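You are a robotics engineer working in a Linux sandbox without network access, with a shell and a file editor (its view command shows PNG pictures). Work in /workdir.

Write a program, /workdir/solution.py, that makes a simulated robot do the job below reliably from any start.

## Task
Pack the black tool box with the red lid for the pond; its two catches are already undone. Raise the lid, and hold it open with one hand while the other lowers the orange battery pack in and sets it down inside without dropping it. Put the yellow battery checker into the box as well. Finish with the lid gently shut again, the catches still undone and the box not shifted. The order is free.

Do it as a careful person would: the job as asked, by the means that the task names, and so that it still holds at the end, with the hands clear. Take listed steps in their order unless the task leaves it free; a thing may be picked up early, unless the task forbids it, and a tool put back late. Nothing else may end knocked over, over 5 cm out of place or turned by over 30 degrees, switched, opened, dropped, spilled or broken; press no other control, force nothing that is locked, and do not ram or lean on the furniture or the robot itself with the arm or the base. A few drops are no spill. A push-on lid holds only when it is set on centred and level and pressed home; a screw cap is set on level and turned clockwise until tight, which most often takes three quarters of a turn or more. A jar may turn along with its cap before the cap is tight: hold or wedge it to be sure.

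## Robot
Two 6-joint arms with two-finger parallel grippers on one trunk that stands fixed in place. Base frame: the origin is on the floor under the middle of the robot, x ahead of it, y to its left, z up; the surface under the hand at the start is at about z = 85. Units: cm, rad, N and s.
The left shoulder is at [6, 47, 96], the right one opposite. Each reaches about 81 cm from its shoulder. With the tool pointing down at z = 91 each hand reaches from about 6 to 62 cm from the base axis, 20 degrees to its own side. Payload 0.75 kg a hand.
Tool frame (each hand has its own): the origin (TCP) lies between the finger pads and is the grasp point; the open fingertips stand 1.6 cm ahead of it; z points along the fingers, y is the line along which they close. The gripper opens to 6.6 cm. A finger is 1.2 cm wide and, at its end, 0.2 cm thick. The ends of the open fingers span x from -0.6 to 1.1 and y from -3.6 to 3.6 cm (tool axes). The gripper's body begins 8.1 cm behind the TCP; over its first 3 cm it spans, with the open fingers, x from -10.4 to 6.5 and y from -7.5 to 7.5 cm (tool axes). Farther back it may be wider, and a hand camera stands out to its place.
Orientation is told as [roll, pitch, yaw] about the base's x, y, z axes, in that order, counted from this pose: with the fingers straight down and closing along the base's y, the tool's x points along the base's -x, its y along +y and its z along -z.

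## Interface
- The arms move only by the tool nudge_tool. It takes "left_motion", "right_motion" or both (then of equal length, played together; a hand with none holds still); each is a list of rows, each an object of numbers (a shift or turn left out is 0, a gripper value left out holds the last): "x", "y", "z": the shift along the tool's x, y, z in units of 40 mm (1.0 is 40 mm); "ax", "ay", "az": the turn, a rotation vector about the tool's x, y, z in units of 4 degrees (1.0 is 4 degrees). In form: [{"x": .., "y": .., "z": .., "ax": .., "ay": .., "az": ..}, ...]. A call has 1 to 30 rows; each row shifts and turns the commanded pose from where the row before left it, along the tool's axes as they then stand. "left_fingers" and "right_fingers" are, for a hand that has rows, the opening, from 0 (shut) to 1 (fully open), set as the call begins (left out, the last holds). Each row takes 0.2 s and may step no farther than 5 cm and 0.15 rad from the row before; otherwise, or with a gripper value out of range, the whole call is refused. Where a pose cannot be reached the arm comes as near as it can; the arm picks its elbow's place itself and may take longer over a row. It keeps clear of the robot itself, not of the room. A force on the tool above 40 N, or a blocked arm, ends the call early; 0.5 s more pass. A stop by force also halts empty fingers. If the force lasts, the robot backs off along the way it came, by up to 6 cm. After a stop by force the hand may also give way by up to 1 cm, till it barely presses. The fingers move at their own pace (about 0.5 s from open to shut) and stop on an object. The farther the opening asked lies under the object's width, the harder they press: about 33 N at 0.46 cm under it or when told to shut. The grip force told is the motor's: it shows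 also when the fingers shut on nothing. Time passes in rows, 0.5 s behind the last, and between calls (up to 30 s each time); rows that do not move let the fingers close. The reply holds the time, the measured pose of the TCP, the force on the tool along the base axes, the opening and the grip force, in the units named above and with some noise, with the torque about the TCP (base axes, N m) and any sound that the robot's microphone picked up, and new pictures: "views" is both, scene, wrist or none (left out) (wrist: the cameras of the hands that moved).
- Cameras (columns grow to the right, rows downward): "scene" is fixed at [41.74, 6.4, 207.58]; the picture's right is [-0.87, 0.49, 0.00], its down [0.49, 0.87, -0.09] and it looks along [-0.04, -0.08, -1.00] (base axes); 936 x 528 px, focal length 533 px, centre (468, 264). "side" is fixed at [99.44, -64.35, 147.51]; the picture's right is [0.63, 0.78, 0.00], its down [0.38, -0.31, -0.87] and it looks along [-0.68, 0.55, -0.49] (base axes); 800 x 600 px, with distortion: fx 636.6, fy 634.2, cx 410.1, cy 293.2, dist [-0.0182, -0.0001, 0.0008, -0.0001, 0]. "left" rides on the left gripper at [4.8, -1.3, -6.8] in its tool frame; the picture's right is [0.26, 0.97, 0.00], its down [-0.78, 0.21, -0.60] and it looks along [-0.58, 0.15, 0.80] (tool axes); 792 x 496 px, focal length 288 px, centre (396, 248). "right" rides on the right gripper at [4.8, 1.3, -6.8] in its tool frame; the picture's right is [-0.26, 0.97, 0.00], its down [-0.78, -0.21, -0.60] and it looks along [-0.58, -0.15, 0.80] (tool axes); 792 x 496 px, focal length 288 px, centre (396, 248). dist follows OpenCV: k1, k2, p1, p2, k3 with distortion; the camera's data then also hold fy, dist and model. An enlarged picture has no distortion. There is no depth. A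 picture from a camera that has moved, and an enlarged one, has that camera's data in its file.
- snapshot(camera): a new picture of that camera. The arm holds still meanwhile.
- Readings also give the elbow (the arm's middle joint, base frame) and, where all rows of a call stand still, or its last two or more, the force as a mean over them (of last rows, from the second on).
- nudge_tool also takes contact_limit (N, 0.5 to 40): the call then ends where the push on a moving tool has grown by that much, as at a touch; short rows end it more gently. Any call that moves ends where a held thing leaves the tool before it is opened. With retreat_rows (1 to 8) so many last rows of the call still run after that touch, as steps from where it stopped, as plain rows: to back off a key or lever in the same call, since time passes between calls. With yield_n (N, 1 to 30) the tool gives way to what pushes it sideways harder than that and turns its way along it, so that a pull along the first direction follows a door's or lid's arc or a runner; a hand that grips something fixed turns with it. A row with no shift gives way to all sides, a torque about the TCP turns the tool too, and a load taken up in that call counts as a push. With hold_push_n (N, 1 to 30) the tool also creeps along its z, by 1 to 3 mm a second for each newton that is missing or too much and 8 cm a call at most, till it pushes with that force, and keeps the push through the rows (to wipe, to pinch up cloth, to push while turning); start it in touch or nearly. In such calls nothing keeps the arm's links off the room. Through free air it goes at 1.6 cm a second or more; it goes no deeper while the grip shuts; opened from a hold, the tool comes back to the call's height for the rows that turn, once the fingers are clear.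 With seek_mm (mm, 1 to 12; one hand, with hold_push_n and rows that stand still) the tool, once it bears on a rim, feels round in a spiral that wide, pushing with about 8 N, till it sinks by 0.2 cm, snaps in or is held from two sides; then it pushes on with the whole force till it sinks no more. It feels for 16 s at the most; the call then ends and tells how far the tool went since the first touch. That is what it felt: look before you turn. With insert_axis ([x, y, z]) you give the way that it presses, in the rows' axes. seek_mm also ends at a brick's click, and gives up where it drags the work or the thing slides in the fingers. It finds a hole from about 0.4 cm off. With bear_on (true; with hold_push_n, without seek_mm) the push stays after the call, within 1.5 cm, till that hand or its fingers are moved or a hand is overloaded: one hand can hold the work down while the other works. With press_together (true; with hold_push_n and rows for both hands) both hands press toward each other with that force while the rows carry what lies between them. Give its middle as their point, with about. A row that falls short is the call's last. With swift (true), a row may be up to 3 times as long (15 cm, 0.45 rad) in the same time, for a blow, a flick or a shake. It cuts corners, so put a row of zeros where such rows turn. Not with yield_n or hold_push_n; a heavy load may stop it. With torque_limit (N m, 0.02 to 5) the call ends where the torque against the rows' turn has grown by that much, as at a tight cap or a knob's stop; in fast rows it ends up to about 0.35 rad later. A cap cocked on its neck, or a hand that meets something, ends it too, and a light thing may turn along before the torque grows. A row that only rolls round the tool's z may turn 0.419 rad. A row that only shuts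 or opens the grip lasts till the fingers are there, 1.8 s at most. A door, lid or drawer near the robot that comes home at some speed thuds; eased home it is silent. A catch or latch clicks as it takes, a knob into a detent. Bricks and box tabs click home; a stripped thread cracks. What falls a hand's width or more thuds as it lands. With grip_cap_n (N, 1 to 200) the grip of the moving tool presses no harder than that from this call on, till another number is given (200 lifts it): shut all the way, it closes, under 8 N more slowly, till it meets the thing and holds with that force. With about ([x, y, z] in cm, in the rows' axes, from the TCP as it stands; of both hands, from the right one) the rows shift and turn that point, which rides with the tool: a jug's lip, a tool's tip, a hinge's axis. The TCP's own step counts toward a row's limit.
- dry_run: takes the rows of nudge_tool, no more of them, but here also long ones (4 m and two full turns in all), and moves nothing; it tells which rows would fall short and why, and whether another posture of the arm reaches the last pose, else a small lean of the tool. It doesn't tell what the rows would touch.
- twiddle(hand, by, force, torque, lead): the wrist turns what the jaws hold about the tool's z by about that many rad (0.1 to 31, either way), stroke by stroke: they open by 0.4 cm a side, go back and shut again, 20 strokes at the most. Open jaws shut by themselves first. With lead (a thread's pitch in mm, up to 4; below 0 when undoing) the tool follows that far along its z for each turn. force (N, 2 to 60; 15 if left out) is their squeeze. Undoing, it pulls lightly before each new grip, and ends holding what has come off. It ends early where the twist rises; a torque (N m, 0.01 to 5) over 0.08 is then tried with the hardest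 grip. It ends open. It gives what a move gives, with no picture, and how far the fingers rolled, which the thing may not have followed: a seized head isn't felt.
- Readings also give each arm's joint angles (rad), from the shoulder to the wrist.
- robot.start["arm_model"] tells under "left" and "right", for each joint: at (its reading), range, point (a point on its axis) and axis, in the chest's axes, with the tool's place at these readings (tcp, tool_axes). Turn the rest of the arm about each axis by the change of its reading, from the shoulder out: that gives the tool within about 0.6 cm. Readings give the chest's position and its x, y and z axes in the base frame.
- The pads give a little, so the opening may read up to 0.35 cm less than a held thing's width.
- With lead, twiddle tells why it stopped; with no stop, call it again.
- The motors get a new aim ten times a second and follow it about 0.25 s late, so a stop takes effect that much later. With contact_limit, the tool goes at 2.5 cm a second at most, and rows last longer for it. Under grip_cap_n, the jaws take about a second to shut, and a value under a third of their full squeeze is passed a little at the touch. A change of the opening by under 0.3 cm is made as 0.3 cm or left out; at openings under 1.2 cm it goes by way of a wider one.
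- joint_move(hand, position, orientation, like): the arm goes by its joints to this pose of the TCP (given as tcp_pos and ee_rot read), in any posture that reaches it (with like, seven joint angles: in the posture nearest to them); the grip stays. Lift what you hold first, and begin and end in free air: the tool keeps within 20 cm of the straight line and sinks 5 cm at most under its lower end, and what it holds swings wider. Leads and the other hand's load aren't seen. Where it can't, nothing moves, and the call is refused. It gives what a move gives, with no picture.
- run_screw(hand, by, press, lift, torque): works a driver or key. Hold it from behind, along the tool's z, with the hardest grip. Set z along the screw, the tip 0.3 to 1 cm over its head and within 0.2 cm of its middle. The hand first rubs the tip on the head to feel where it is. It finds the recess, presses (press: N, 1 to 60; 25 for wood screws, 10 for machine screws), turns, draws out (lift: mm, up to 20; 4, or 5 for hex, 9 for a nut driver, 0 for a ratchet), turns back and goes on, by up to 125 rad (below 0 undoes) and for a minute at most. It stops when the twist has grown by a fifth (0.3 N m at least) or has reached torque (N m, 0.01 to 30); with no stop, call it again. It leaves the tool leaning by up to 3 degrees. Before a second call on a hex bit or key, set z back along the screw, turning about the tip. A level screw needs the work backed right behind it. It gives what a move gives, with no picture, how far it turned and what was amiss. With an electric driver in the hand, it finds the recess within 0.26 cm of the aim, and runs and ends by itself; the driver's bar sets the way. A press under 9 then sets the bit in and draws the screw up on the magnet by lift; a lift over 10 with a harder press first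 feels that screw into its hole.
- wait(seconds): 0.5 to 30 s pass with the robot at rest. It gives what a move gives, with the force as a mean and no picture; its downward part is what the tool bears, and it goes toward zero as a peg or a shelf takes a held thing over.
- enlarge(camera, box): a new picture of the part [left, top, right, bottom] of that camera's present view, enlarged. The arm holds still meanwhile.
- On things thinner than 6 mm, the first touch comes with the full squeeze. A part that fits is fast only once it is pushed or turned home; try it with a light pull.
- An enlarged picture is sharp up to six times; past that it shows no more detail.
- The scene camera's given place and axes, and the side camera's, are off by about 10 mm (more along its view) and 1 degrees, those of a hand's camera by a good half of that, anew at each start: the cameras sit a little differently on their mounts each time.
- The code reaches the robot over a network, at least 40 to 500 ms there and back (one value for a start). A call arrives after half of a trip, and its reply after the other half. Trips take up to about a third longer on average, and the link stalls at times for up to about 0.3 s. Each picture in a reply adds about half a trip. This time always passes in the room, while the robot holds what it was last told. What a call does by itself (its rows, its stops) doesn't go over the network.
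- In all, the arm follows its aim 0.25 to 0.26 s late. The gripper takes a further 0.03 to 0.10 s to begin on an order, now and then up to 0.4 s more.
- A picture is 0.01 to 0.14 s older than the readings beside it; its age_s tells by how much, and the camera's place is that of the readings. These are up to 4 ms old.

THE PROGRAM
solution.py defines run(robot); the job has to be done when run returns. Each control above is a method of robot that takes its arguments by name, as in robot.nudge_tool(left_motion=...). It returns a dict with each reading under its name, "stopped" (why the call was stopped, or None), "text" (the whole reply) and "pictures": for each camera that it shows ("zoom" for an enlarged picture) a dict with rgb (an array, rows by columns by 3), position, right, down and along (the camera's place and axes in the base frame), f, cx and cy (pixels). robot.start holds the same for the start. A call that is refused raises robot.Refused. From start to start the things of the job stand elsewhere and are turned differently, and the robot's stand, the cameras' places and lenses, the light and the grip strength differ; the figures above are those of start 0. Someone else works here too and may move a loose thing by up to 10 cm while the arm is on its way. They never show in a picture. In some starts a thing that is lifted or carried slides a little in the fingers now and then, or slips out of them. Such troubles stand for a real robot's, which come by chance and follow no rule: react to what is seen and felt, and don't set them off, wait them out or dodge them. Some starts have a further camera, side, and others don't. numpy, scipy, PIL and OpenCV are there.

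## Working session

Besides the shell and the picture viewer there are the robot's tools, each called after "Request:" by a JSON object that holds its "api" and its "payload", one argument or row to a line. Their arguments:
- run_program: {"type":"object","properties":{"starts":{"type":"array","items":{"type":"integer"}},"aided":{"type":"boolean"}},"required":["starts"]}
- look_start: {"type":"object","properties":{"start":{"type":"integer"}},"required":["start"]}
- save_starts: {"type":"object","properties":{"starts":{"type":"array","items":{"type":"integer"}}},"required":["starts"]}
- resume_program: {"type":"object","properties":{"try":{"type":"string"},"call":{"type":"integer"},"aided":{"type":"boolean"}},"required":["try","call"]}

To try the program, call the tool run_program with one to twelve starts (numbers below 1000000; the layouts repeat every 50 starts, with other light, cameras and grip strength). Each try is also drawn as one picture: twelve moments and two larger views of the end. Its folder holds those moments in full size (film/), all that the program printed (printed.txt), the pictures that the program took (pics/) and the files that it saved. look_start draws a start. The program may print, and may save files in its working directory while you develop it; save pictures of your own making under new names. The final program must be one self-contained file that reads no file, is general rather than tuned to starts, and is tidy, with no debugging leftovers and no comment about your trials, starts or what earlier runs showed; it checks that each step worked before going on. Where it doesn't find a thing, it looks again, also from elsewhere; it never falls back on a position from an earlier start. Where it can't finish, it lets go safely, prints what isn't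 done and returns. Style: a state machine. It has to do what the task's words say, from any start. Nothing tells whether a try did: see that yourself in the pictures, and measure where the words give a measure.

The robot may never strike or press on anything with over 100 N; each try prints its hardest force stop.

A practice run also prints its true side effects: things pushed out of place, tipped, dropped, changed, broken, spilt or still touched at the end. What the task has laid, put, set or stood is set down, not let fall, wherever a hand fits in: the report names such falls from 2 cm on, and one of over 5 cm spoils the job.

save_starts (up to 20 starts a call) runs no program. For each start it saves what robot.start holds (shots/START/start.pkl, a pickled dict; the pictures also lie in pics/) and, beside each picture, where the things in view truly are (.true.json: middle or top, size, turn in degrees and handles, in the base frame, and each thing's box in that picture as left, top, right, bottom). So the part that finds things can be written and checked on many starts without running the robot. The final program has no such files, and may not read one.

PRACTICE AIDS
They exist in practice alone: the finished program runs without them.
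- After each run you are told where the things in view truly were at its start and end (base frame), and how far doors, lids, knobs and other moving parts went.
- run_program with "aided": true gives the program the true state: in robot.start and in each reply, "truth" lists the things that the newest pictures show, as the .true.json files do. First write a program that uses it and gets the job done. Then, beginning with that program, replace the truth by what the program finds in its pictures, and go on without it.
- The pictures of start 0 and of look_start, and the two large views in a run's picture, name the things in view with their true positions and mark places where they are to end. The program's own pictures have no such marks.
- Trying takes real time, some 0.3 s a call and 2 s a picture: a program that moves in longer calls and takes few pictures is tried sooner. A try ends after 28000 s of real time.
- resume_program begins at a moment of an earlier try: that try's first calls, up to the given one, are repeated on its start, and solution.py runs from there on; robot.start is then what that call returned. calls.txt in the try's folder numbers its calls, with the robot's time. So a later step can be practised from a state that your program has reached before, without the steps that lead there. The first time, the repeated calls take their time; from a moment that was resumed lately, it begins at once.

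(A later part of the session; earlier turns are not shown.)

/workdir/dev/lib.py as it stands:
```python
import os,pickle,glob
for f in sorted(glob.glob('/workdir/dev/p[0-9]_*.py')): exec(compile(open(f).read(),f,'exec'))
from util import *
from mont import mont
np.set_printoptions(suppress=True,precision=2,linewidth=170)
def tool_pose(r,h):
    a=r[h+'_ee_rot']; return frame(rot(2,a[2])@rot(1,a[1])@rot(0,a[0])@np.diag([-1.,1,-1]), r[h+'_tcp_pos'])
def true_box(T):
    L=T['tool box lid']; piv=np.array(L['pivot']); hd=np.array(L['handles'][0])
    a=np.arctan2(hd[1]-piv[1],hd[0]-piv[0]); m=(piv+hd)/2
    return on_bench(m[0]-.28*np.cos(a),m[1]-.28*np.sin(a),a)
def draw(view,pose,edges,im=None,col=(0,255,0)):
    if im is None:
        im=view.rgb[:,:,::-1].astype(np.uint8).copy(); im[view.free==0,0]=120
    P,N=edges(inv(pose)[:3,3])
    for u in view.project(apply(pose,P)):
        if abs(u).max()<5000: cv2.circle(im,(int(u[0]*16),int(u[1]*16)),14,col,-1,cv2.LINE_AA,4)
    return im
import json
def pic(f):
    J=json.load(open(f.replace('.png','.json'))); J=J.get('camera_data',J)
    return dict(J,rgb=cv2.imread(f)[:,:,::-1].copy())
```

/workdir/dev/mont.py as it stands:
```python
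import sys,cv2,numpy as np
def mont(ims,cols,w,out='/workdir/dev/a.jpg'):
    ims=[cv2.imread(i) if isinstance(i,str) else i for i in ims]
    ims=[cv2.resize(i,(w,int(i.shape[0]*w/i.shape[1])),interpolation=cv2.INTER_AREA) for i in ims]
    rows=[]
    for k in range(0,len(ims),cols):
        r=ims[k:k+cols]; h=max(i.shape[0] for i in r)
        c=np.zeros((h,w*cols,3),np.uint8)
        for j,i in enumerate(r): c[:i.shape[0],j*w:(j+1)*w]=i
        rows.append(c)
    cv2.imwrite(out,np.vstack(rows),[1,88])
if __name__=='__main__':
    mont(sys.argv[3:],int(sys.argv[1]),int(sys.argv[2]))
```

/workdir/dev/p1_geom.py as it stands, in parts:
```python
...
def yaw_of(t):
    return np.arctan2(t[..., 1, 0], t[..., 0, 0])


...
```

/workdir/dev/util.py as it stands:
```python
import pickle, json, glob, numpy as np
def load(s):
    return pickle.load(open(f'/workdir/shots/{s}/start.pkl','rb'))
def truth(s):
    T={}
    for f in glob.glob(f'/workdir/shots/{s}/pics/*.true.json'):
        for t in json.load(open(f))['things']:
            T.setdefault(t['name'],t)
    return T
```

```bash
cd /workdir/dev && cat p1_geom.py p2_shapes.py p4_belief.py p5_arm.py
```

```text
import copy

import cv2
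import numpy as np
from scipy.ndimage import map_coordinates
from scipy.sparse import csr_matrix
from scipy.sparse.csgraph import dijkstra
from scipy.spatial.transform import Rotation

# ---------------------------------------------------------------- geometry (cm, rad)

BENCH_Z = 85.0


def rot(axis, angle):
    """Rotation matrices about the x (0), y (1) or z (2) axis."""
    angle = np.asarray(angle, float)
    i, j = (axis + 1) % 3, (axis + 2) % 3
    m = np.zeros(angle.shape + (3, 3))
    m[..., axis, axis] = 1
    m[..., i, i] = m[..., j, j] = np.cos(angle)
    m[..., j, i] = np.sin(angle)
    m[..., i, j] = -np.sin(angle)
    return m


def frame(r=np.eye(3), p=(0, 0, 0)):
    """4 x 4 poses from rotations and positions."""
    r, p = np.asarray(r, float), np.asarray(p, float)
    t = np.zeros(np.broadcast_shapes(r.shape[:-2], p.shape[:-1]) + (4, 4))
    t[..., :3, :3], t[..., :3, 3], t[..., 3, 3] = r, p, 1
    return t


def shift(x=0.0, y=0.0, z=0.0):
    return frame(p=np.stack(np.broadcast_arrays(x, y, z), -1))


def inv(t):
    r = np.swapaxes(t[..., :3, :3], -1, -2)
    return frame(r, -(r @ t[..., :3, 3:])[..., 0])


def apply(t, points):
    """Points (n x 3) carried by one pose or by many."""
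    return points @ np.swapaxes(t[..., :3, :3], -1, -2) + t[..., None, :3, 3]


def twist(v):
    """The pose with rotation vector v[:3] and position v[3:6]."""
    return frame(Rotation.from_rotvec(v[:3]).as_matrix(), v[3:6])


def untwist(t):
    return np.concatenate([Rotation.from_matrix(t[:3, :3]).as_rotvec(), t[:3, 3]])


def blend(a, b, s):
    """The pose a part s of the way from a to b."""
    return a @ twist(s * untwist(inv(a) @ b))


def gap(a, b):
    """Distance and angle between two poses."""
    v = untwist(inv(a) @ b)
    return np.linalg.norm(v[3:]), np.linalg.norm(v[:3])


def wrap(angle, period=2 * np.pi):
    return (angle + period / 2) % period - period / 2


def yaw_of(t):
    return np.arctan2(t[..., 1, 0], t[..., 0, 0])


def on_bench(x, y, yaw):
    return frame(rot(2, yaw), np.stack(np.broadcast_arrays(x, y, BENCH_Z), -1))


def pointing(heading, dip, roll=0.0):
    """Tool axes with the fingers toward heading, dip under the level, closing level at roll 0."""
    return rot(2, heading) @ rot(1, np.pi / 2 + np.asarray(dip)) @ rot(2, roll)


class Kinematics:
    """One arm. Angles: waist, shoulder, elbow, forearm roll, wrist pitch, wrist roll."""

    UPPER, FORE, HAND, CRANK = 30.59, 30.0, 20.0, 0.196
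    LOW = np.array([-3.0, -1.7, 0.75, -2.95, -1.75, -2.95])
    HIGH = np.array([3.0, 1.15, 2.75, 2.95, 2.1, 2.95])

    def __init__(self, start, hand):
        model = start["arm_model"][hand]
        self.shoulder = np.add(start["chest position"], model["point"][1])
        sign = np.sign(model["axis"][0][2])
        self.signs = np.array([sign, 1, 1, sign, 1, sign])

    def from_readings(self, angles):
        return np.delete(np.array(angles, float), 2) * self.signs

    def to_readings(self, q):
        return np.insert(q * self.signs, 2, 0).tolist()

    def chain(self, q):
        """Elbow, wrist and tool pose at the angles q."""
        waist = rot(2, q[..., 0])
        elbow = self.shoulder + self.UPPER * (waist @ rot(1, q[..., 1] + self.CRANK))[..., 2]
        fore = waist @ rot(1, q[..., 1] + q[..., 2])
        wrist = elbow + self.FORE * fore[..., 2]
        r = fore @ rot(2, q[..., 3]) @ rot(1, q[..., 4]) @ rot(2, q[..., 5])
        return elbow, wrist, frame(r, wrist + self.HAND * r[..., 2])

    def forward(self, q):
        return self.chain(q)[2]

    def inverse(self, t, bend=1):
        """Angles for tool poses; bend is the sign of the wrist pitch. Out of reach, the elbow is straight."""
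        d = t[..., :3, 3] - self.HAND * t[..., :3, 2] - self.shoulder
        a, b = self.UPPER, self.FORE
        waist = np.arctan2(d[..., 1], d[..., 0])
        fold = np.arccos(np.clip(((d ** 2).sum(-1) - a * a - b * b) / (2 * a * b), -1, 1))
        upper = (np.arctan2(np.hypot(d[..., 0], d[..., 1]), d[..., 2])
                 - np.arctan2(b * np.sin(fold), a + b * np.cos(fold)))
        m = np.swapaxes(rot(2, waist) @ rot(1, upper + fold), -1, -2) @ t[..., :3, :3]
        return np.stack([waist, upper - self.CRANK, fold + self.CRANK,
                         np.arctan2(bend * m[..., 1, 2], bend * m[..., 0, 2]),
                         bend * np.arccos(np.clip(m[..., 2, 2], -1, 1)),
                         np.arctan2(bend * m[..., 2, 1], -bend * m[..., 2, 0])], -1)

    def slack(self, q):
        """How far the angles are from the joints' ends and from a straight wrist."""
        return np.minimum(np.minimum(q - self.LOW, self.HIGH - q).min(-1), np.abs(q[..., 4]) - 0.3)


# ---------------------------------------------------------------- shapes
# Box frame: origin on the bench under the box's middle, x toward the catches, y along the hinge.

HALF_DEPTH, HALF_LENGTH, RIM, LID_TOP = 10.2, 20.0, 12.35, 18.15
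WALL, FLOOR = 0.5, 0.4
HINGE = np.array([-10.55, 0.0, 12.4])
LIP_FRONT, LIP_UNDER, LIP_HALF = 11.75, 12.75, 3.5
BAR_HALF, BAR_TOP = 7.15, 21.25


def span(x0, x1, y0, y1, z0, z1):
    return np.array([[x0, y0, z0], [x1, y1, z1]], float)


BODY = span(-HALF_DEPTH, HALF_DEPTH, -HALF_LENGTH, HALF_LENGTH, 0, RIM)
LID = span(-HALF_DEPTH, HALF_DEPTH, -HALF_LENGTH, HALF_LENGTH, RIM + 0.05, LID_TOP)
LIP = span(HALF_DEPTH - 0.3, LIP_FRONT, -LIP_HALF, LIP_HALF, LIP_UNDER, LIP_UNDER + 0.9)
BAR = span(-0.88, 0.88, -BAR_HALF, BAR_HALF, BAR_TOP - 1.0, BAR_TOP)
POSTS = [span(-0.92, 0.92, y, y + 0.95, LID_TOP, BAR_TOP - 1.0) for y in (-7.2, 6.25)]
KEEPERS = [span(HALF_DEPTH - 0.3, 11.6, y, y + 3.4, 12.5, 13.5) for y in (-12.9, 9.5)]
CATCHES = [span(HALF_DEPTH, 16.2, y, y + 4.4, 7.0, 10.6) for y in (-13.4, 9.0)]
UPPER_WALLS = [span(x, x + WALL, -HALF_LENGTH, HALF_LENGTH, 6, RIM) for x in (-HALF_DEPTH, HALF_DEPTH - WALL)] + [
    span(-HALF_DEPTH, HALF_DEPTH, y, y + WALL, 6, RIM) for y in (-HALF_LENGTH, HALF_LENGTH - WALL)]
LID_FRONT = span(HALF_DEPTH - 0.3, LIP_FRONT, -13, 13, 12.5, 13.7)
HANDLE = span(-0.9, 0.9, -7.2, 7.2, LID_TOP, BAR_TOP)

FULL_OPENING, TIP = 6.6, 1.6
# Balls (x, y, z, radius) that cover a finger, counted from its pad, and the rest of the hand.
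FINGER = np.array([[0.2, 0.1, 1.1, 0.55], [0.2, 0.35, 0.0, 0.95], [-0.4, 0.75, -1.7, 1.0], [0.8, 0.75, -1.7, 1.0],
                   [-1.2, 1.2, -3.7, 1.3], [1.4, 1.2, -3.7, 1.3], [-1.1, 1.3, -5.7, 1.3], [1.3, 1.3, -5.7, 1.3]])
PALM = np.array([[x, y, -8.4, 1.9] for x in (-1, 1) for y in (-6, -2, 2, 6)]
                + [[5.3, 0, -7.8, 2.0], [-8.4, 0, -10.8, 3.1], [-5, 0, -12, 1.8],
                   [-1, 0, -12, 3.2], [0, 0, -16, 3.2], [0, 0, -20, 3.7]])


def lid_swing(angle):
    """What opening the lid by this angle does to points in the box frame."""
    return frame(p=HINGE) @ frame(rot(1, -np.asarray(angle, float))) @ frame(p=-HINGE)


FINGERS_FROM = len(PALM) + 12


def hand_balls(kin, q, width):
    """Centres and radii of balls that cover the palm, the forearm (8), the upper arm (4) and the fingers."""
    elbow, wrist, tool = kin.chain(q)
    s = np.linspace(0, 0.88, 8)[:, None]
    fore = elbow[..., None, :] * (1 - s) + wrist[..., None, :] * s
    s = np.linspace(0.2, 0.85, 4)[:, None]
    upper = kin.shoulder * (1 - s) + elbow[..., None, :] * s
    finger = FINGER + [0, width / 2, 0, 0]
    fingers = np.vstack([finger, finger * [1, -1, 1, 1]])
    centres = np.concatenate([apply(tool, PALM[:, :3]), fore, upper, apply(tool, fingers[:, :3])], -2)
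    return centres, np.concatenate([PALM[:, 3], [4.5, 3.5], np.full(6, 3.3), np.full(4, 4.5), fingers[:, 3]])


# ---------------------------------------------------------------- what is known, and how well

SLOTS = {"box": [30, 30, 3], "origin": [30, 30, 3], "lid": [1e-4], "pack": [30, 30, 3], "checker": [30, 30, 3],
         "scene": [0.013, 0.013, 0.013, 0.8, 0.8, 1.8]}
for _hand in ("left", "right"):
    SLOTS[_hand + " offsets"] = [0.018, 0.014, 0.014, 0.04, 0.035, 0.05]
    SLOTS[_hand + " play"] = [0.004, 0.006, 0.005, 0.007, 0.007, 0.009]
    SLOTS[_hand + " mount"] = [0.007, 0.007, 0.007, 0.35, 0.35, 0.6]


class Belief:
    """A Kalman filter over the things' places and the errors of the cameras and the joints' readings."""

    def __init__(self):
        ends = np.cumsum([len(spread) for spread in SLOTS.values()])
        self.slot = {name: slice(end - len(SLOTS[name]), end) for name, end in zip(SLOTS, ends)}
        self.x = np.zeros(ends[-1])
        self.cov = np.diag(np.concatenate(list(SLOTS.values())) ** 2)

    def __getitem__(self, name):
        return self.x[self.slot[name]]

    def restart(self, name, value, spread):
        """Forget one entry and take it to be value, give or take spread."""
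        k = self.slot[name]
        self.x[k] = value
        self.cov[k, :] = self.cov[:, k] = 0
        self.cov[k, k] = np.diag(np.square(spread))

    def loosen(self, name, spread):
        """Allow that an entry has changed by about this much."""
        k = self.slot[name]
        self.cov[k, k] += np.diag(np.square(spread))

    def loosen_jointly(self, **changes):
        """Allow that some entries have changed together, by about this much either way."""
        change = np.zeros(len(self.x))
        for name, value in changes.items():
            change[self.slot[name]] = value
        self.cov = self.cov + np.outer(change, change)

    def copy(self, source, name):
        a, b = self.slot[source], self.slot[name]
        self.x[b] = self.x[a]
        self.cov[b, :] = self.cov[a, :]
        self.cov[:, b] = self.cov[:, a]

    def fade(self, name, keep):
        """Let an entry drift back toward zero; keep is the part of it that stays."""
        k = self.slot[name]
        self.x[k] *= keep
        self.cov[k, :] *= keep[:, None]
        self.cov[:, k] *= keep
        self.cov[k, k] += np.diag((1 - keep ** 2) * np.square(SLOTS[name]))

    def place(self, name):
        """Pose of a thing's frame."""
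        if name == "lid":
            return self.place("box") @ lid_swing(self["lid"][0])
        return on_bench(*self[name])

    def spread_of(self, pose_of):
        """pose_of(), its derivative by the entries, and its covariance."""
        pose, saved = pose_of(), self.x
        moved = []
        for d in 1e-5 * np.eye(len(saved)):
            self.x = saved + d
            moved.append(pose_of())
        self.x = saved
        steps = inv(pose) @ np.array(moved)
        slope = np.hstack([Rotation.from_matrix(steps[:, :3, :3]).as_rotvec(), steps[:, :3, 3]]).T / 1e-5
        return pose, slope, slope @ self.cov @ slope.T + np.diag([1e-6] * 3 + [1e-3] * 3)

    def observe(self, view, image, edges, pose_of, least, share, count=25, loose=(0,) * 6):
        """Fit a model whose pose in the camera's frame is pose_of(), give or take the twist loose.
        Learn from the fit if it is good."""
        guess, slope, prior = self.spread_of(pose_of)
        prior += np.diag(np.square(loose))
        fit = search(view, image, edges, guess, prior, least)
        fit.good = fit.share >= share and fit.count >= count and fit.x @ np.linalg.solve(prior, fit.x) < 40
        if fit.good:
            gain = self.cov @ slope.T @ np.linalg.inv(prior)
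            self.x = self.x + gain @ fit.x
            self.x = self.x + gain @ untwist(inv(pose_of()) @ fit.pose)
            self.cov = self.cov - gain @ (prior - fit.cov) @ gain.T
        return fit


# ---------------------------------------------------------------- moving

class Trouble(Exception):
    """A step didn't work."""


def read_pose(reply, hand):
    roll, pitch, yaw = reply[hand + "_ee_rot"]
    return frame(rot(2, yaw) @ rot(1, pitch) @ rot(0, roll) @ np.diag([-1.0, 1, -1]), reply[hand + "_tcp_pos"])


class Arm:
    """One arm, steered in true angles: its readings plus the errors that the belief holds."""

    FRICTION = np.radians([0.15, 0.8, 0.42, 0.1, 0.25, 0.15])

    def __init__(self, robot, belief, hand):
        self.robot, self.belief, self.hand = robot, belief, hand
        self.kin = Kinematics(robot.start, hand)
        self.side = np.sign(self.kin.shoulder[1])
        self.readings, self.heard_thud = self.kin.from_readings(robot.start[hand + "_joint angles"]), False
        self.take(robot.start)
        self.mount = inv(read_pose(robot.start, hand)) @ View(robot.start["pictures"][hand]).pose
        self.rest()
        self.home = self.readings.copy()
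        self.load, self.trail = None, []

    def take(self, reply):
        before, self.readings = self.readings, self.kin.from_readings(reply[self.hand + "_joint angles"])
        self.measured, self.width = read_pose(reply, self.hand), reply[self.hand + "_width"]
        self.heard_thud |= "thud" in reply.get("text", "")
        self.belief.fade(self.hand + " play", np.full(6, np.exp(-np.abs(self.readings - before).max() / 0.8)))

    def rest(self):
        """Take the command to be where the arm stands."""
        self.command, self.aim = self.measured, self.readings
        self.lead, self.drag = np.zeros(6), np.zeros(6)

    def error(self):
        return self.belief[self.hand + " offsets"] + self.belief[self.hand + " play"]

    @property
    def q(self):
        return self.readings + self.error()

    @property
    def pose(self):
        return self.kin.forward(self.q)

    def angles_for(self, poses):
        return self.kin.inverse(poses, np.sign(self.readings[4]))

    def balls(self):
        return hand_balls(self.kin, self.q, self.width)

    def eye(self):
        """The camera's pose in the tool's frame."""
        return self.mount @ twist(self.belief[self.hand + " mount"])

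    def camera(self, view):
        """The true pose of the camera when it took this picture."""
        return self.kin.forward(view.readings + self.error()) @ self.eye()

    def look(self, picture=None):
        view = View(picture or self.robot.snapshot(camera=self.hand)["pictures"][self.hand])
        view.readings = self.angles_for(view.pose @ inv(self.mount))
        view.camera = lambda: self.camera(view)
        for hull in finger_hulls(self.width):
            view.cover(apply(inv(self.eye()), hull))
        return view

    def send(self, poses, step, pause=0, fingers=None, **options):
        """Command the poses in rows of at most step cm."""
        rows, ends, last = [], [], self.command
        for pose in poses:
            length, turn = gap(last, pose)
            count, first = max(1, int(np.ceil(max(length / step, turn / min(0.13, 0.06 * step))))), last
            for k in range(1, count + 1):
                end = blend(first, pose, k / count)
                v = untwist(inv(last) @ end)
                rows.append(dict(zip(("ax", "ay", "az", "x", "y", "z"),
                                     map(float, np.concatenate([np.degrees(v[:3]), v[3:]]) / 4))))
                ends.append(last := end)
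        rows, ends = rows + [{}] * pause, ends + [last] * pause
        if fingers is not None:
            options[self.hand + "_fingers"] = float(np.clip(fingers / FULL_OPENING, 0, 1))
        for k in range(0, len(rows), 30):
            reply = self.robot.nudge_tool(**{self.hand + "_motion": rows[k:k + 30]}, **options)
            self.take(reply)
            self.command = ends[min(k + 30, len(ends)) - 1]
            length, turn = gap(self.command, self.measured)
            if reply["stopped"] or length > 7 or turn > 0.25:
                self.rest()
                raise Trouble(reply["stopped"] or f"the {self.hand} arm fell short")

    def follow(self, path, step=3.0, **options):
        """Go along true angles, leading each joint by its friction in the direction that it moves."""
        commands = []
        for aim in np.asarray(path) - self.error() + self.lead:
            self.drag, self.aim = np.clip(self.drag + (aim - self.aim) / 0.0015, -1, 1), aim
            commands.append(aim + self.FRICTION * self.drag)
        self.send(self.kin.forward(np.array(commands)), step, **options)

    def catch_up(self, q, gain=1.0):
        """Lead the joints by what they lag behind the true angles q."""
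        self.lead = np.clip(self.lead + gain * (q - self.q), -0.06, 0.06)

    def settle(self, q, within=0.15, tries=5):
        """Take up the joints' lag until the tool stands at the true angles q."""
        for _ in range(tries):
            length, turn = gap(self.pose, self.kin.forward(q))
            if length < within and turn < 0.02:
                break
            self.catch_up(q)
            self.follow([q], pause=1)

    def glide(self, pose, step=1.0, within=0.15, tries=5):
        """Go straight to a true pose, and note in the trail where from."""
        first = self.pose
        self.trail.append(first)
        length, turn = gap(first, pose)
        count = int(max(length / step, turn / 0.06)) + 1
        path = self.angles_for(np.array([blend(first, pose, k / count) for k in range(1, count + 1)]))
        self.follow(path, 1.3 * step)
        self.settle(path[-1], within, tries)

    def flip_wrist(self):
        """Bend the wrist the other way, which only a move by the joints can do."""
        q = self.readings * [1, 1, 1, 1, -1, 1]
        pose = self.kin.forward(q)
        turn = Rotation.from_matrix(pose[:3, :3] @ np.diag([-1, 1, -1])).as_euler("xyz")
        self.take(self.robot.joint_move(hand=self.hand, position=pose[:3, 3].tolist(), orientation=turn.tolist(),
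                                        like=self.kin.to_readings(q)))
        self.rest()
        if self.readings[4] * q[4] < 0:
            raise Trouble(f"the {self.hand} wrist didn't turn over")

    def retreat(self):
        """Go back along the trail."""
        trail, self.trail = self.trail, []
        for pose in reversed(trail):
            self.glide(pose, 1.2, 0.7)
            self.trail = []

    def grip(self, opening):
        self.send([], 1, pause=4, fingers=opening)
```

```bash
cd /workdir/dev && cat p3_vision.py; cat debug.py; cat an9.py an11.py an13.py
```

```text
# ---------------------------------------------------------------- seeing

class View:
    """A picture with its camera; free marks the pixels that the hand's own fingers don't cover."""

    def __init__(self, picture):
        self.rgb = picture["rgb"].astype(np.float32)
        self.f, self.centre = picture["f"], np.array([picture["cx"], picture["cy"]]) - 0.5
        u, _, v = np.linalg.svd(np.column_stack([picture["right"], picture["down"], picture["along"]]))
        self.pose = frame(u @ v, picture["position"])
        self.free = np.ones(self.rgb.shape[:2], np.uint8)

    def project(self, points):
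        """Pixels of points given in the camera's frame."""
        return self.centre + self.f * points[..., :2] / np.maximum(points[..., 2:], 0.2)

    def project_edges(self, pose, points, normals):
        """Pixels of a model's edge points, the normals' directions there, and which lie before the camera."""
        seen = apply(pose, points)
        pixels = self.project(seen)
        out = self.project(apply(pose, points + 0.01 * normals)) - pixels
        return pixels, out / (np.linalg.norm(out, axis=-1, keepdims=True) + 1e-12), seen[..., 2] > 2

    def on_level(self, pixels, z, pose):
        """Where the rays through pixels meet the level z when the camera has this pose."""
        rays = np.column_stack([(np.atleast_2d(pixels) - self.centre) / self.f,
                                np.ones(np.size(pixels) // 2)]) @ pose[:3, :3].T
        return pose[:3, 3] + rays * ((z - pose[2, 3]) / np.minimum(rays[:, 2:], -1e-3))

    def sample(self, image, pixels, order=1):
        return map_coordinates(image, [pixels[..., 1], pixels[..., 0]], order=order, cval=0)

    def outline(self, points):
        return cv2.convexHull(np.clip(self.project(points), -2e4, 2e4).round().astype(np.int32))

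    def cover(self, points):
        """Mark the convex body with these corners (camera frame) as in the way."""
        cv2.fillConvexPoly(self.free, self.outline(points), 0)

    def cover_rays(self, blocked):
        """Mark the pixels as in the way for whose rays (unit vectors, camera frame) blocked is true."""
        height, width = self.free.shape
        pixels = np.indices((height // 3, width // 3))[::-1].reshape(2, -1).T * 3 + 1
        rays = np.column_stack([(pixels - self.centre) / self.f, np.ones(len(pixels))])
        hit = blocked(rays / np.linalg.norm(rays, axis=1, keepdims=True)).reshape(height // 3, -1)
        self.free = self.free & ~cv2.resize(hit.astype(np.uint8), (width, height), interpolation=cv2.INTER_NEAREST)

    def cover_balls(self, centres, radii):
        tangents = np.sqrt(np.maximum((centres ** 2).sum(1) - radii ** 2, 0))
        self.cover_rays(lambda rays: (rays @ centres.T > tangents).any(1))

    def cover_block(self, pose, block):
        self.cover_rays(lambda rays: np.isfinite(ray_hits(block, inv(pose)[:3, 3], rays @ pose[:3, :3])))

    def smooth(self, sigma=0.8):
        return cv2.GaussianBlur(self.rgb, (0, 0), sigma).transpose(2, 0, 1)


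def redness(view):
    r, g, b = view.smooth()
    return np.minimum(r - 2 * g + b, 1.5 * (r - b)) / (r + g + b + 90)


def corners(block):
    return np.array([[x, y, z] for x in block[:, 0] for y in block[:, 1] for z in block[:, 2]])


def ray_hits(block, eye, rays):
    """The part of each ray's length at which it enters the block, or infinity."""
    t = (block[:, None] - eye) / np.where(np.abs(rays) < 1e-9, 1e-9, rays)
    near, far = t.min(0).max(1), t.max(0).min(1)
    return np.where((near < far) & (near > 0), near, np.inf)


def block_outline(block, radius, eye, step, flat_foot=False):
    """Points on the outline of a rounded block as seen from eye, and the outward normals there."""
    points, normals = [np.zeros((0, 3))], [np.zeros((0, 3))]
    for axis, (a, b) in enumerate([(1, 2), (0, 2), (0, 1)]):
        low, high = block[0, axis] + radius + 0.1, block[1, axis] - radius - 0.1
        along = np.linspace(low, high, max(3, int((high - low) / step)))
        for i, j in ((0, 0), (0, 1), (1, 0), (1, 1)):
            r = 0.05 if flat_foot and b == 2 and j == 0 else radius
            core, n = np.zeros(3), np.zeros(3)
            core[a], core[b] = block[i, a] + r * (1 - 2 * i), block[j, b] + r * (1 - 2 * j)
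            n[a], n[b] = eye[b] - core[b], core[a] - eye[a]
            n *= np.sign(n[a] * (2 * i - 1)) / np.linalg.norm(n)
            if n[b] * (2 * j - 1) > 0:
                points.append(core + r * n + along[:, None] * np.eye(3)[axis])
                normals.append(np.tile(n, (len(along), 1)))
    return np.vstack(points), np.vstack(normals)


# Block, rounding, sampling step, whether it is red.
LID_PARTS = [(LID, 0.65, 0.8, True), (LIP, 0.2, 0.3, True), (BAR, 0.3, 0.5, False)] + [
    (post, 0.15, 0.3, False) for post in POSTS]


def lid_edges(eye):
    """Borders of the lid's red as seen from eye (lid frame): points, and normals that lead out of the red."""
    blocks = [part[0] for part in LID_PARTS] + KEEPERS
    colours = np.array([part[3] for part in LID_PARTS] + [2, 2])
    fine = np.clip(np.linalg.norm(np.maximum(np.abs(eye - LID.mean(0)) - (LID[1] - LID[0]) / 2, 0)) / 20, 0.45, 1)
    points, normals = [], []
    for k, (block, radius, step, red) in enumerate(LID_PARTS):
        p, n = block_outline(block, radius, eye, fine * step, flat_foot=k == 0)
        others = [i for i in range(len(blocks)) if i != k]
        beside = np.array([ray_hits(blocks[i], eye, p + 0.25 * n - eye) for i in others])
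        before = np.array([ray_hits(blocks[i], eye, p - 0.15 * n - eye) for i in others]).min(0)
        backdrop = np.where(np.isfinite(beside.min(0)), colours[others][beside.argmin(0)], 0)
        seen = (backdrop == (not red)) & (before > 1 - 0.4 / np.linalg.norm(p - eye, axis=1))
        points.append(p[seen])
        normals.append(n[seen] * (1 if red else -1))
    return np.vstack(points), np.vstack(normals)


def find_steps(view, image, pixels, directions, reach, least):
    """Along each direction, the place near the pixel where the image falls most steeply."""
    s = np.linspace(-reach, reach, 2 * int(min(2 * reach, 30)) + 1)
    track = pixels[:, None] + s[:, None] * directions[:, None]
    wide = max(1.5, s[1] - s[0]) * directions[:, None]
    fall = view.sample(image, track - wide) - view.sample(image, track + wide)
    free = np.minimum(view.sample(view.free, track - wide, 0), view.sample(view.free, track + wide, 0))
    score = fall * free * (1 - 0.4 * (s / reach) ** 2)
    rows, k = np.arange(len(pixels)), np.clip(score.argmax(1), 1, len(s) - 2)
    left, mid, right = fall[rows, k - 1], fall[rows, k], fall[rows, k + 1]
    fine = np.clip((left - right) / np.minimum(2 * (left - 2 * mid + right), -1e-6), -0.5, 0.5)
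    found = (score[rows, k] > least) & (mid >= np.maximum(left, right) - 0.1 * least)
    return s[k] + fine * (s[1] - s[0]), found, free[:, len(s) // 2] > 0


class Fit:
    """Fits a model's edges to a picture, near the pose guess (camera frame). x is the twist from
    there, with the covariance prior before and cov after; share is the part of the edges that agree."""

    def __init__(self, view, image, edges, guess, prior, x, reaches, least):
        weights = np.linalg.inv(prior)
        self.x, self.cov, self.count, self.share = np.array(x, float), prior, 0, 0.0
        for reach in reaches:
            pose = guess @ twist(self.x)
            points, normals = edges(inv(pose)[:3, 3])
            pixels, out, ahead = view.project_edges(pose, points, normals)
            offset, found, free = find_steps(view, image, pixels, out, reach, least)
            found &= free & ahead
            if found.sum() < 8:
                self.count, self.share = 0, 0.0
                break
            slope = np.stack([((view.project(apply(guess @ twist(self.x + d), points)) - pixels) * out).sum(1)[found]
                              for d in 1e-4 * np.eye(6)], 1) / 1e-4
            offset, step = offset[found], np.zeros(6)
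            noise = 0.5 + 0.12 * reach
            for scale in (4, 3, 2, 1.5, 1, 1):
                trust = (1 + ((offset - slope @ step) / (scale * noise)) ** 2) ** -1.5 / (6 * noise ** 2)
                self.cov = np.linalg.inv((slope.T * trust) @ slope + weights)
                step = self.cov @ ((slope.T * trust) @ offset - weights @ self.x)
            self.x += step
            self.count = int((np.abs(offset - slope @ step) < 2.5 * noise).sum())
            self.share = self.count / (free & ahead).sum()
        self.pose = guess @ twist(self.x)


def search(view, image, edges, guess, prior, least, tries=500):
    """The best fit, begun from the poses among many likely ones that show most contrast along the edges."""
    points, normals = edges(inv(guess)[:3, 3])
    xs = np.random.default_rng(0).multivariate_normal(np.zeros(6), 1.5 * prior, tries, method="eigh")
    xs[0] = 0
    poses = guess @ frame(Rotation.from_rotvec(xs[:, :3]).as_matrix(), xs[:, 3:])
    pixels, out, ahead = view.project_edges(poses, points, normals)
    if not ahead[0].any():
        return Fit(view, image, edges, guess, prior, xs[0], [3], least)
    scatter = np.median(np.abs(((pixels - pixels[0]) * out[0]).sum(-1))[:, ahead[0]])
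    wide = float(np.clip(0.8 * scatter, 3, 16))
    soft = cv2.GaussianBlur(image, (0, 0), wide / 2)
    fall = view.sample(soft, pixels - wide * out) - view.sample(soft, pixels + wide * out)
    free = view.sample(view.free, pixels - wide * out, 0) * view.sample(view.free, pixels + wide * out, 0)
    score = (np.tanh(fall / (3 * least)) * free * ahead).sum(1)
    reaches = [max(3.0, k * wide) for k in (1.8, 1.2, 0.8, 0.5, 0.3)] + [3.0]
    fits = [Fit(view, image, edges, guess, prior, xs[k], reaches, least) for k in [0, *np.argsort(-score)[:3]]]
    return max(fits, key=lambda f: f.count - 0.5 * f.x @ np.linalg.solve(prior, f.x))


# A finger's outline as its hand's camera sees it: two ends of each edge, and roughly its outer side.
FINGER_EDGES = [([0.8, 0.21, 1.59], [1.58, 1.64, -2.04], [1, 1, 0.6], 22),
                ([-0.18, -0.02, 1.59], [-1.51, 0.34, -2.25], [-1, -1, 0.3], 22),
                ([0.7, -0.01, 1.65], [-0.15, -0.02, 1.61], [0, -0.3, 1], 8)]


def finger_edges(width):
    def edges(eye):
        points, normals = [], []
        for mirror in ([1, 1, 1], [1, -1, 1]):
            for a, b, side, count in FINGER_EDGES:
                p = (np.linspace(a, b, count + 1)[1:] + [0, width / 2, 0]) * mirror
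                n = np.cross(p[-1] - p[0], p - eye)
                n *= (np.sign(n @ np.multiply(side, mirror)) / np.linalg.norm(n, axis=1))[:, None]
                points.append(p)
                normals.append(n)
        return np.vstack(points), np.vstack(normals)
    return edges


def finger_hulls(width, margin=0.15):
    """Corners of two convex bodies that hold the fingers."""
    levels = [(1.65 + margin, -0.3, 0.85, 0.0, 0.25), (-3.9, -2.2, 2.2, 0.3, 2.5), (-6.5, -2.2, 2.7, 0.3, 2.7)]
    one = np.array([[x, y + width / 2, z] for z, x0, x1, y0, y1 in levels
                    for x in (x0 - margin, x1 + margin) for y in (y0 - margin, y1 + margin)])
    return one, one * [1, -1, 1]


def darkness(view):
    return -np.sqrt(view.smooth().mean(0) + 10)



def tints(view):
    """The logarithms of red over green and of green over blue."""
    r, g, b = view.smooth() + 14
    return np.log(r / g), np.log(g / b)


def orangeness(view):
    u, v = tints(view)
    return np.minimum.reduce([u + v, 6 * u - 1.9 * v, 5 * v - 1.6 * u])


def yellowness(view):
    u, v = tints(view)
    return 2 * (v - 1.3 * np.abs(u)) + 0.2


def blobs(mask, close, thinnest):
    """The convex outlines and the areas of a mask's patches, with gaps closed, holes filled and thin parts cut off."""
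    def contours(m):
        return cv2.findContours(m, cv2.RETR_EXTERNAL, cv2.CHAIN_APPROX_SIMPLE)[0]

    mask = cv2.morphologyEx(mask.astype(np.uint8), cv2.MORPH_CLOSE, np.ones((close, close), np.uint8))
    cv2.drawContours(mask, contours(mask), -1, 1, -1)
    mask = cv2.morphologyEx(mask, cv2.MORPH_OPEN, cv2.getStructuringElement(cv2.MORPH_ELLIPSE, (thinnest, thinnest)))
    return [(cv2.convexHull(c)[:, 0].astype(float), cv2.contourArea(c)) for c in contours(mask) if cv2.contourArea(c) > 15]


def find_boxes(view, camera):
    """Places and turns of the red patches that match the shut lid, the best first. They may be turned end for end."""
    red, found = redness(view), []
    thinnest = 2 * int(3 * view.f / (camera[2, 3] - BENCH_Z - LID_TOP)) + 1
    for level in (0.03, 0.05, 0.08, 0.12, 0.17):
        for hull, area in blobs(red > level, 5, min(thinnest, 41)):
            outline = view.on_level(hull, BENCH_Z + LID_TOP - 2, camera)[:, :2].astype(np.float32)
            middle, sides, turn = cv2.minAreaRect(outline)
            error = (abs(max(sides) - 2 * HALF_LENGTH - 0.6) + abs(min(sides) - 2 * HALF_DEPTH - 1.5)
                     + 10 * (1 - area / cv2.contourArea(hull.astype(np.float32))))
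            if error < 8:
                found.append((error, [*middle, np.radians(turn + 90 * (sides[0] > sides[1]))]))
    return [place for _, place in sorted(found)]


def standing_block(size):
    return span(-size[0] / 2, size[0] / 2, -size[1] / 2, size[1] / 2, 0, size[2])


def block_edges(size):
    return lambda eye: block_outline(standing_block(size), 0.45, eye, 0.25)


def match_block(view, camera, hull, size, z):
    """How well a block that stands at the height z can fill a patch's outline (0 to 1), and its place and turn."""
    shape, cells = corners(standing_block(size - 0.25)), np.indices((64, 64))[::-1].transpose(1, 2, 0)
    pitch = 2.5 * np.ptp(hull, axis=0).max() / 64
    corner = (hull.min(0) + hull.max(0)) / 2 - 32 * pitch
    visible = view.sample(view.free, corner + pitch * cells, 0) > 0

    def fill(pixels):
        outline = cv2.convexHull(np.clip(16 * (pixels - corner) / pitch, -2e4, 2e4).round().astype(np.int32))
        return cv2.fillConvexPoly(np.zeros((64, 64), np.uint8), outline, 1, shift=4) > 0

    def middle(mask):
        return view.on_level(corner + pitch * cells[mask].mean(0), z + size[2] / 2, camera)[0]

    patch, best = fill(hull) & visible, (0.0, None)
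    for yaw in np.arange(18 * patch.any()) * np.pi / 18:
        place = middle(patch)
        for _ in range(4):
            whole = fill(view.project(apply(inv(camera) @ frame(rot(2, yaw), [*place[:2], z]), shape)))
            mask = whole & visible
            if not mask.any():
                break
            match = (mask & patch).sum() / ((mask | patch).sum() + 0.3 * (whole & ~visible).sum())
            best = max(best, (match, [*place[:2], yaw]), key=lambda b: b[0])
            place += middle(patch) - middle(mask)
    return best


def frontness(view, pose):
    """How much more the catches stand out at the box's front than at its back; pose is the box's, in the camera's frame."""
    x, y = np.meshgrid(np.linspace(12.2, 15.2, 6), [-0.8, 0, 0.8])
    patch = np.column_stack([x.ravel(), y.ravel(), 9.4 - 0.33 * (x.ravel() - 10.5)])
    u, v = tints(view)
    colours, eye, signs = [3 * u, 3 * v, np.log(view.smooth().mean(0) + 20)], inv(pose)[:3, 3], []
    for face in (1, -1):
        contrasts = []
        for end in (-11.2, 11.2):
            points = (patch * [face, 1, 1] + np.outer([end, end - 4.5, end + 4.5], [0, 1, 0])[:, None]).reshape(-1, 3)
            pixels = view.project(apply(pose, points))
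            hidden = ray_hits(span(-10.7, 10.7, -20, 20, 0, LID_TOP), eye, points - eye) < 1
            seen = ((view.sample(view.free, pixels, 0) > 0) & ~hidden).reshape(3, -1).all(0)
            if seen.sum() >= 6:
                means = np.array([view.sample(c, pixels).reshape(3, -1)[:, seen].mean(1) for c in colours]).T
                contrasts.append(min(0.8, np.linalg.norm(means[1:] - means[0], axis=1).min()))
        signs.append(sum(c - 0.2 for c in contrasts))
    return signs[0] - signs[1]


def clutter_map(view, camera, known):
    """A function that tells how far points are, seen from above, from all that isn't bare bench
    or one of the known bodies (their corners, base frame)."""
    u, v = tints(view)
    wood = (u > 0.02) & (u < 0.4) & (v > 0.06) & (u < 2.2 * v) & (view.smooth().mean(0) > 45)
    wood = (wood | (view.smooth()[:2].min(0) > 225)).astype(np.uint8)
    for body in known:
        cv2.fillConvexPoly(wood, view.outline(apply(inv(camera), body)), 1)
    size = np.array([120, 200])
    origin = np.array([-20, -100])
    cells = np.indices(size).transpose(1, 2, 0) + origin
    pixels = view.project(apply(inv(camera), np.dstack([cells, np.full(size, BENCH_Z)])))
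    bare = cv2.morphologyEx(cv2.medianBlur(view.sample(wood, pixels, 0), 3), cv2.MORPH_CLOSE, np.ones((3, 3), np.uint8))
    distance = cv2.distanceTransform(bare, cv2.DIST_L2, 5) - 0.5

    def clutter(points):
        cell = np.clip(np.rint(points[..., :2] - origin).astype(int), 0, size - 1)
        return distance[cell[..., 0], cell[..., 1]]
    return clutter
# ---- development wrapper
import pickle, time, traceback
np.set_printoptions(suppress=True,precision=2,linewidth=190)
LOG=open('log.txt','w'); DATA=[]; VIEWS=[]
def log(*a): print(*a,file=LOG,flush=True)
class Spy:
    def __init__(s,robot):
        s.r=robot; s.start=robot.start; s.Refused=robot.Refused; s.T={}; s.n=0; s.pics=0; s.note(robot.start); s.first=dict(s.T)
    def note(s,r):
        for t in r.get('truth',[]):
            o=s.T.get(t['name'])
            if o and t['name'] in NAMES.values() and t['foot_top_z'][0]<85.2 and o['foot_top_z'][0]<85.2 and np.linalg.norm(np.subtract(o['centre'],t['centre']))>.35: log('   MOVED',s.n,t['name'],o['centre'],o['yaw'],'->',t['centre'],t['yaw'])
            s.T[t['name']]=t
        s.pics+=len(r.get('pictures') or {})
        if r.get('stopped'): log('   STOP',s.n,r['stopped'])
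        for l in r.get('text','').split('\n'):
            if 'heard' in l: log('   HEARD',s.n,l)
    def __getattr__(s,k):
        def f(**kw):
            r=getattr(s.r,k)(**kw); s.n+=1; s.note(r); return r
        return f
    def tr(s):
        if 'tool box lid' not in s.T: return ''
        b=s.box(s.T); b0=s.box(s.first)
        return f"[lid {s.T['tool box lid']['now']} shift {b[:2]-b0[:2]} {np.degrees(wrap(b[2]-b0[2])):.1f}]"
    @staticmethod
    def box(T):
        L=T['tool box lid']; p=np.array(L['pivot']); ax=L['axis']; a=np.arctan2(ax[1],ax[0])+np.pi/2
        return np.array([p[0]+10.55*np.cos(a),p[1]+10.55*np.sin(a),a])
NAMES={'pack':'radio battery pack','checker':'battery checker'}
def traced(cls,name,info=lambda *a,**k:''):
    f=getattr(cls,name)
    def g(self,*a,**k):
        try: r=f(self,*a,**k)
        except Exception as e:
            log(f'#{SPY.n} {name} RAISES',e); raise
        t=info(self,r,*a,**k)
        if t is not None: log(f'#{SPY.n} {name}',t,SPY.tr())
        return r
    g.__name__=name
    setattr(cls,name,g)
def bel(j):
    b=j.belief; d=b['box']-b['origin']
    return f"bel lid {np.degrees(b['lid'][0]):.1f} shift {d[:2]} {np.degrees(d[2]):.1f}"
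def hs(h): return f"{h.hand[0]}{'+-'[h.bend<0]}{h.part}"
def th(t): 
    x=SPY.T.get(NAMES[t.name]); return f"{t.name} bel {t.belief[t.name][:2]} {np.degrees(t.belief[t.name][2]):.0f} "+(f"true {x['centre']} {x['yaw']} tilt {x['tilt']} foot {x['foot_top_z'][0]}" if x else '')
_obs=Belief.observe
def observe(self,view,image,edges,pose_of,*a,**k):
    g=pose_of(); f=_obs(self,view,image,edges,pose_of,*a,**k)
    log(f'      fit {SPY.n}',f.good,f.count,round(f.share,2),np.degrees(f.x[:3]).round(1),f.x[3:].round(1))
    FITS.append((SPY.n,view.rgb.astype(np.uint8),view.free.copy(),view.f,view.centre,g,f.pose,view.project(apply(f.pose,edges(inv(f.pose)[:3,3])[0])),f.good,edges is lid_edges))
    return f
FITS=[]; KEEP=True
Belief.observe=observe
_follow=Arm.follow
def follow(self,path,*a,**k):
    q0=self.readings.copy(); cmd=np.asarray(path)-self.error()+self.lead
    try: _follow(self,path,*a,**k)
    finally: DATA.append((SPY.n,self.hand,q0,cmd,self.readings.copy(),None,self.load is not None))
Arm.follow=follow
traced(Job,'survey',lambda j,r:f"box {j.belief['box']} "+(f"true {Spy.box(SPY.T)}" if SPY.T else '')+' off '+' '.join(str(np.degrees(a.error()).round(1)) for a in j.arms.values()))
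traced(Job,'choose',lambda j,r:f"{r.__name__} "+(f"{j.thing.name} {j.placer.hand} {hs(j.ways.parts(j.goal)[0])} {j.ways.parts(j.goal)[1]*5}" if r.__name__ in ('open','fetch','pass_over') else ''))
traced(Workplace,'pinch',lambda j,r,h:f"{hs(h)} w {j.arms[h.hand].width} err {untwist(inv(j.belief.place('lid')@h.grip)@j.arms[h.hand].pose)[3:]}")
traced(Workplace,'unpinch',lambda j,r,h:hs(h)+' '+bel(j))
traced(Workplace,'turn_lid',lambda j,r,h,a:f"{hs(h)} {np.degrees(a):.0f} w {j.arms[h.hand].width} {bel(j)}")
traced(Workplace,'ease_home',lambda j,r,h:f"{hs(h)} w {j.arms[h.hand].width} {bel(j)}")
traced(Workplace,'pick',lambda j,r,a,t,tilt:f"{r} {a.hand} tilt {np.degrees(tilt):.0f} w {a.width} {th(t)}")
traced(Thing,'leave',lambda t,r:f"z {ZL[-1]:.2f} {th(t)}")
traced(Workplace,'see_thing',lambda j,r,t,v:f"{r} h{t.size[2]} L{t.level} {th(t)}")
traced(Workplace,'see_load',lambda j,r,t:f"{j.belief[t.name][:2]} {np.degrees(j.belief[t.name][2]):.0f} true tilt {SPY.T.get(NAMES[t.name],{}).get('tilt')}")
traced(Job,'setback',lambda j,r,w,s:f"{w} -> {r.__name__}")
traced(Job,'recover',lambda j,r:f"{r.__name__} state {j.lid_state} {bel(j)}")
traced(Job,'shut',lambda j,r:bel(j))
ZL=[]
_leave=Thing.leave
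def leave(t):
    ZL.append((t.carrier.pose@inv(t.grasp))[2,3]); _leave(t)
Thing.leave=leave
_stow=plan_stow
def plan_stow(*a,**k):
    r=_stow(*a,**k); log('      stow plan',round(np.degrees(a[1].angle)),'tilt',round(np.degrees(r[1])),'gap',round(r[2],2),(inv(a[1].box)@r[0][0])[:2,3]); return r
def run(robot):
    global SPY
    SPY=Spy(robot); t0=time.time()
    try: Job(SPY).run()
    except Exception: log(traceback.format_exc()[-900:]); print('FAILED')
    log('calls',SPY.n,'pics',SPY.pics,'real',round(time.time()-t0),'cpu',round(time.process_time()))
    pickle.dump(DATA,open('data.pkl','wb'))
    if KEEP: pickle.dump(FITS,open('fits.pkl','wb'))
    for k,(n,rgb,free,f,c,g,p,uv,good,_) in enumerate(FITS):
        im=rgb[:,:,::-1].copy(); im[free==0,0]=140
        for u in uv:
            if abs(u).max()<5000: cv2.circle(im,(int(u[0]*16),int(u[1]*16)),20,(0,255,0) if good else (255,0,255),-1,cv2.LINE_AA,4)
        cv2.putText(im,str(n),(4,24),0,.8,(0,255,255),2); cv2.imwrite(f'fit_{n:03d}_{k:02d}.jpg',im)
from lib import *
import types,time,sys
def job(s):
    st=load(s); T=truth(s)
    j=Job(types.SimpleNamespace(start=st,snapshot=lambda camera:st)); b=true_box(T)
    j.belief.restart('box',[b[0,3],b[1,3],yaw_of(b)],[.1,.1,.01]); j.belief.copy('box','origin')
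    for t,n in zip(j.things,('radio battery pack','battery checker')):
        j.belief.restart(t.name,[*T[n]['centre'][:2],np.radians(T[n]['yaw'])],[.1,.1,.01]); t.found=True
    j.ways=LidWays(j.arms,b); j.lid_state=j.ways.shut
    return j
def hs(j,g):
    if g is None: return '-'
    h,k=j.ways.parts(g); return f"{h.hand[0]}{'+-'[h.bend<0]}{h.part}{5*k}"
if __name__=='__main__':
  for s in map(int,sys.argv[1:]):
    j=job(s); b=j.belief['box']; o=f'{s}: box {b[0]:.0f},{b[1]:.0f},{np.degrees(b[2]):.0f} |'
    for t in j.things:
        for a in (j.fetcher(t),j.other(j.fetcher(t))):
            c,g=j.stowing(t,a); o+=f' {t.name[0]}{a.hand[0]} {c:.1f} {hs(j,g)}'
            if g is not None:
                j.goal=g; o+=' g%.1f'%plan_stow(a.kin,j.open_room(),t.size)[2]
            if c<4: break
        o+=' |'
    print(o,flush=True)
from an9 import *
for s in map(int,sys.argv[1:]):
    j=job(s); o=f'{s}:'
    for t in j.things:
        a=j.fetcher(t); c,g=j.stowing(t,a)
        if g is None: o+=f' {t.name[0]} none |'; continue
        j.goal=g; j.belief['lid'][0]=ANGLES[j.ways.parts(g)[1]]
        tools,worth=plan_picks(a.kin,j.room(a,t),t.pose,t.size)
        way,tilt,v=plan_stow(a.kin,j.open_room(),t.size,TILTS,worth)
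        tool,w=plan_picks(a.kin,j.room(a,t),t.pose,t.size,np.array([tilt]))
        o+=f' {t.name[0]} c{c:.1f} tilt {np.degrees(tilt):.0f} stow {v:.1f} pick {w[0]:.1f} roll {np.degrees(np.arcsin(tool[0][2,1])):.0f} q4 {np.degrees(a.kin.inverse(tool[0])[4]):.0f}/{np.degrees(a.kin.inverse(way)[:,4].min()):.0f} |'
    print(o,flush=True)
from an9 import *
j=job(13); b0=j.belief['box'].copy(); print(b0[:2],np.degrees(b0[2]),[(t.name,t.pose[:2,3].round(0)) for t in j.things])
for dx,dy in ((0,2),(0,4),(0,6),(0,9),(-3,0),(-4,4)):
    j.belief['box'][:]=b0+[dx,dy,0]; j.belief['origin'][:]=j.belief['box']; j.ways=LidWays(j.arms,j.belief.place('box')); j.lid_state=j.ways.shut
    o=f'{dx},{dy}'
    for t in j.things:
        for a in j.arms.values():
            c,g=j.stowing(t,a); o+=f' {t.name[0]}{a.hand[0]} {c:.1f} {hs(j,g)}'
            if g is not None:
                j.goal=g; o+=' g%.1f'%plan_stow(a.kin,j.open_room(),t.size)[2]
    print(o,hs(j,j.ways.least_raised()),flush=True)
for s in range(40):
    b=true_box(truth(s)); a=np.degrees(yaw_of(b))
    if 30<abs(a)<150: print(s,b[:2,3].round(0),round(a))
```

```bash
cd /workdir/dev && ls ../shots/7/pics ../shots/13/pics; python3 mont.py 1 936 ../shots/7/pics/*scene.png ../shots/13/pics/*scene.png; python3 - <<'E'
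from lib import *
for s in (7,13):
    T=truth(s)
    print(s,[(k,v['centre'],v.get('yaw')) for k,v in T.items() if 'centre' in v])
    b=true_box(T); print(b[:3,3],np.degrees(yaw_of(b)))
E
python3 an11.py 6 7 11 12 13 14 19 22 23 26 29 30 31 32 35 36 38
```

```text
../shots/13/pics:
000_left.json
000_left.png
000_left.true.json
000_right.json
000_right.png
000_right.true.json
000_scene.json
000_scene.png
000_scene.true.json
000_side.json
000_side.png
000_side.true.json

../shots/7/pics:
000_left.json
000_left.png
000_left.true.json
000_right.json
000_right.png
000_right.true.json
000_scene.json
000_scene.png
000_scene.true.json
000_side.json
000_side.png
000_side.true.json
7 [('tool box lid', [44.0, -2.5, 101.7], None), ('radio battery pack', [54.6, -28.6, 87.5], -6.0), ('tool box', [43.8, -2.5, 91.1], -106.0), ('battery checker', [48.0, 27.3, 86.5], 20.0), ('vice jaw', [33.0, -67.0, 92.0], None), ('vice screw bar', [25.5, -67.0, 89.6], None), ('left tool box catch', [35.1, 11.7, 93.7], None), ('right tool box catch', [28.8, -9.8, 93.7], None)]
[44.22 -2.63 85.  ] 163.7292687844552
13 [('tool box lid', [39.4, -18.1, 101.7], None), ('radio battery pack', [44.6, -41.8, 87.5], -137.0), ('tool box', [39.4, -17.9, 91.1], 174.0), ('battery checker', [31.7, 18.9, 86.5], 120.0), ('vice jaw', [23.0, -72.0, 92.0], None), ('hull end cap', [53.5, 50.0, 85.8], -90.0), ('vice screw bar', [15.5, -72.0, 89.6], None), ('deck hatch plate', [55.0, -46.0, 85.3], -90.0), ('brass nut', [55.2, -59.6, 86.6], 2.0), ('rudder push rod', [64.6, 38.4, 95.9], None), ('steel parts dish', [55.0, -63.0, 87.1], -90.0), ('port drive shaft', [65.2, 44.6, 92.8], None), ('rudder servo wheel', [60.8, 24.3, 95.4], None), ('plane push rod', [67.8, 38.3, 95.8], None)]
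[ 39.42 -18.33  85.  ] 83.36748538486154
6: p c3.6 tilt 27 stow 3.3 pick 3.5 roll 0 q4 80/75 | c c3.7 tilt 23 stow 2.6 pick 3.5 roll 0 q4 24/48 |
7: p c3.6 tilt -6 stow -1.0 pick -1.4 roll 8 q4 79/73 | c c3.7 tilt 18 stow 2.4 pick 1.9 roll 0 q4 84/62 |
11: p c3.5 tilt 26 stow 3.4 pick 3.5 roll 0 q4 86/75 | c c3.6 tilt 22 stow 2.7 pick 3.5 roll 0 q4 62/43 |
12: p c3.4 tilt 26 stow 3.4 pick 3.5 roll 0 q4 61/26 | c c3.7 tilt 24 stow 2.7 pick 3.5 roll 0 q4 75/52 |
13: p none | c none |
14: p c3.6 tilt 26 stow 3.4 pick 3.5 roll 0 q4 77/80 | c c3.5 tilt 24 stow 2.6 pick 3.5 roll 0 q4 65/50 |
19: p c3.3 tilt 23 stow 3.3 pick 3.5 roll 0 q4 63/28 | c c3.6 tilt 24 stow 2.7 pick 3.5 roll 0 q4 79/58 |
22: p c3.4 tilt 24 stow 3.5 pick 3.5 roll 0 q4 47/98 | c c3.4 tilt 23 stow 2.5 pick 3.5 roll 0 q4 65/43 |
23: p c3.7 tilt 26 stow 3.3 pick 3.5 roll 0 q4 72/45 | c c3.5 tilt 23 stow 2.6 pick 3.5 roll 0 q4 71/42 |
26: p c3.3 tilt 27 stow 3.4 pick 3.1 roll 0 q4 59/67 | c c3.6 tilt 24 stow 2.7 pick 3.5 roll 0 q4 31/49 |
29: p c3.3 tilt 26 stow 3.4 pick 3.5 roll 0 q4 60/31 | c c2.8 tilt 23 stow 2.8 pick 3.5 roll 0 q4 35/44 |
30: p c3.6 tilt 26 stow 3.3 pick 3.5 roll 0 q4 56/48 | c c4.0 tilt 21 stow 2.4 pick 2.1 roll 0 q4 46/52 |
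31: p c3.6 tilt 26 stow 3.3 pick 3.5 roll 0 q4 27/46 | c c3.7 tilt 24 stow 2.8 pick 3.5 roll 0 q4 44/74 |
32: p c3.6 tilt 26 stow 3.3 pick 3.5 roll 0 q4 26/51 | c c3.4 tilt 23 stow 2.7 pick 3.5 roll 0 q4 54/42 |
35: p c3.4 tilt 29 stow 3.0 pick 2.7 roll 0 q4 23/30 | c c3.6 tilt 24 stow 2.7 pick 3.5 roll 0 q4 26/48 |
36: p c3.3 tilt 21 stow 2.0 pick 1.5 roll 0 q4 87/43 | c c3.5 tilt 35 stow 2.1 pick 1.7 roll 0 q4 48/38 |
38: p c3.7 tilt 34 stow 2.9 pick 2.6 roll 0 q4 56/81 | c c3.9 tilt 24 stow 2.6 pick 3.5 roll 0 q4 26/54 |
```

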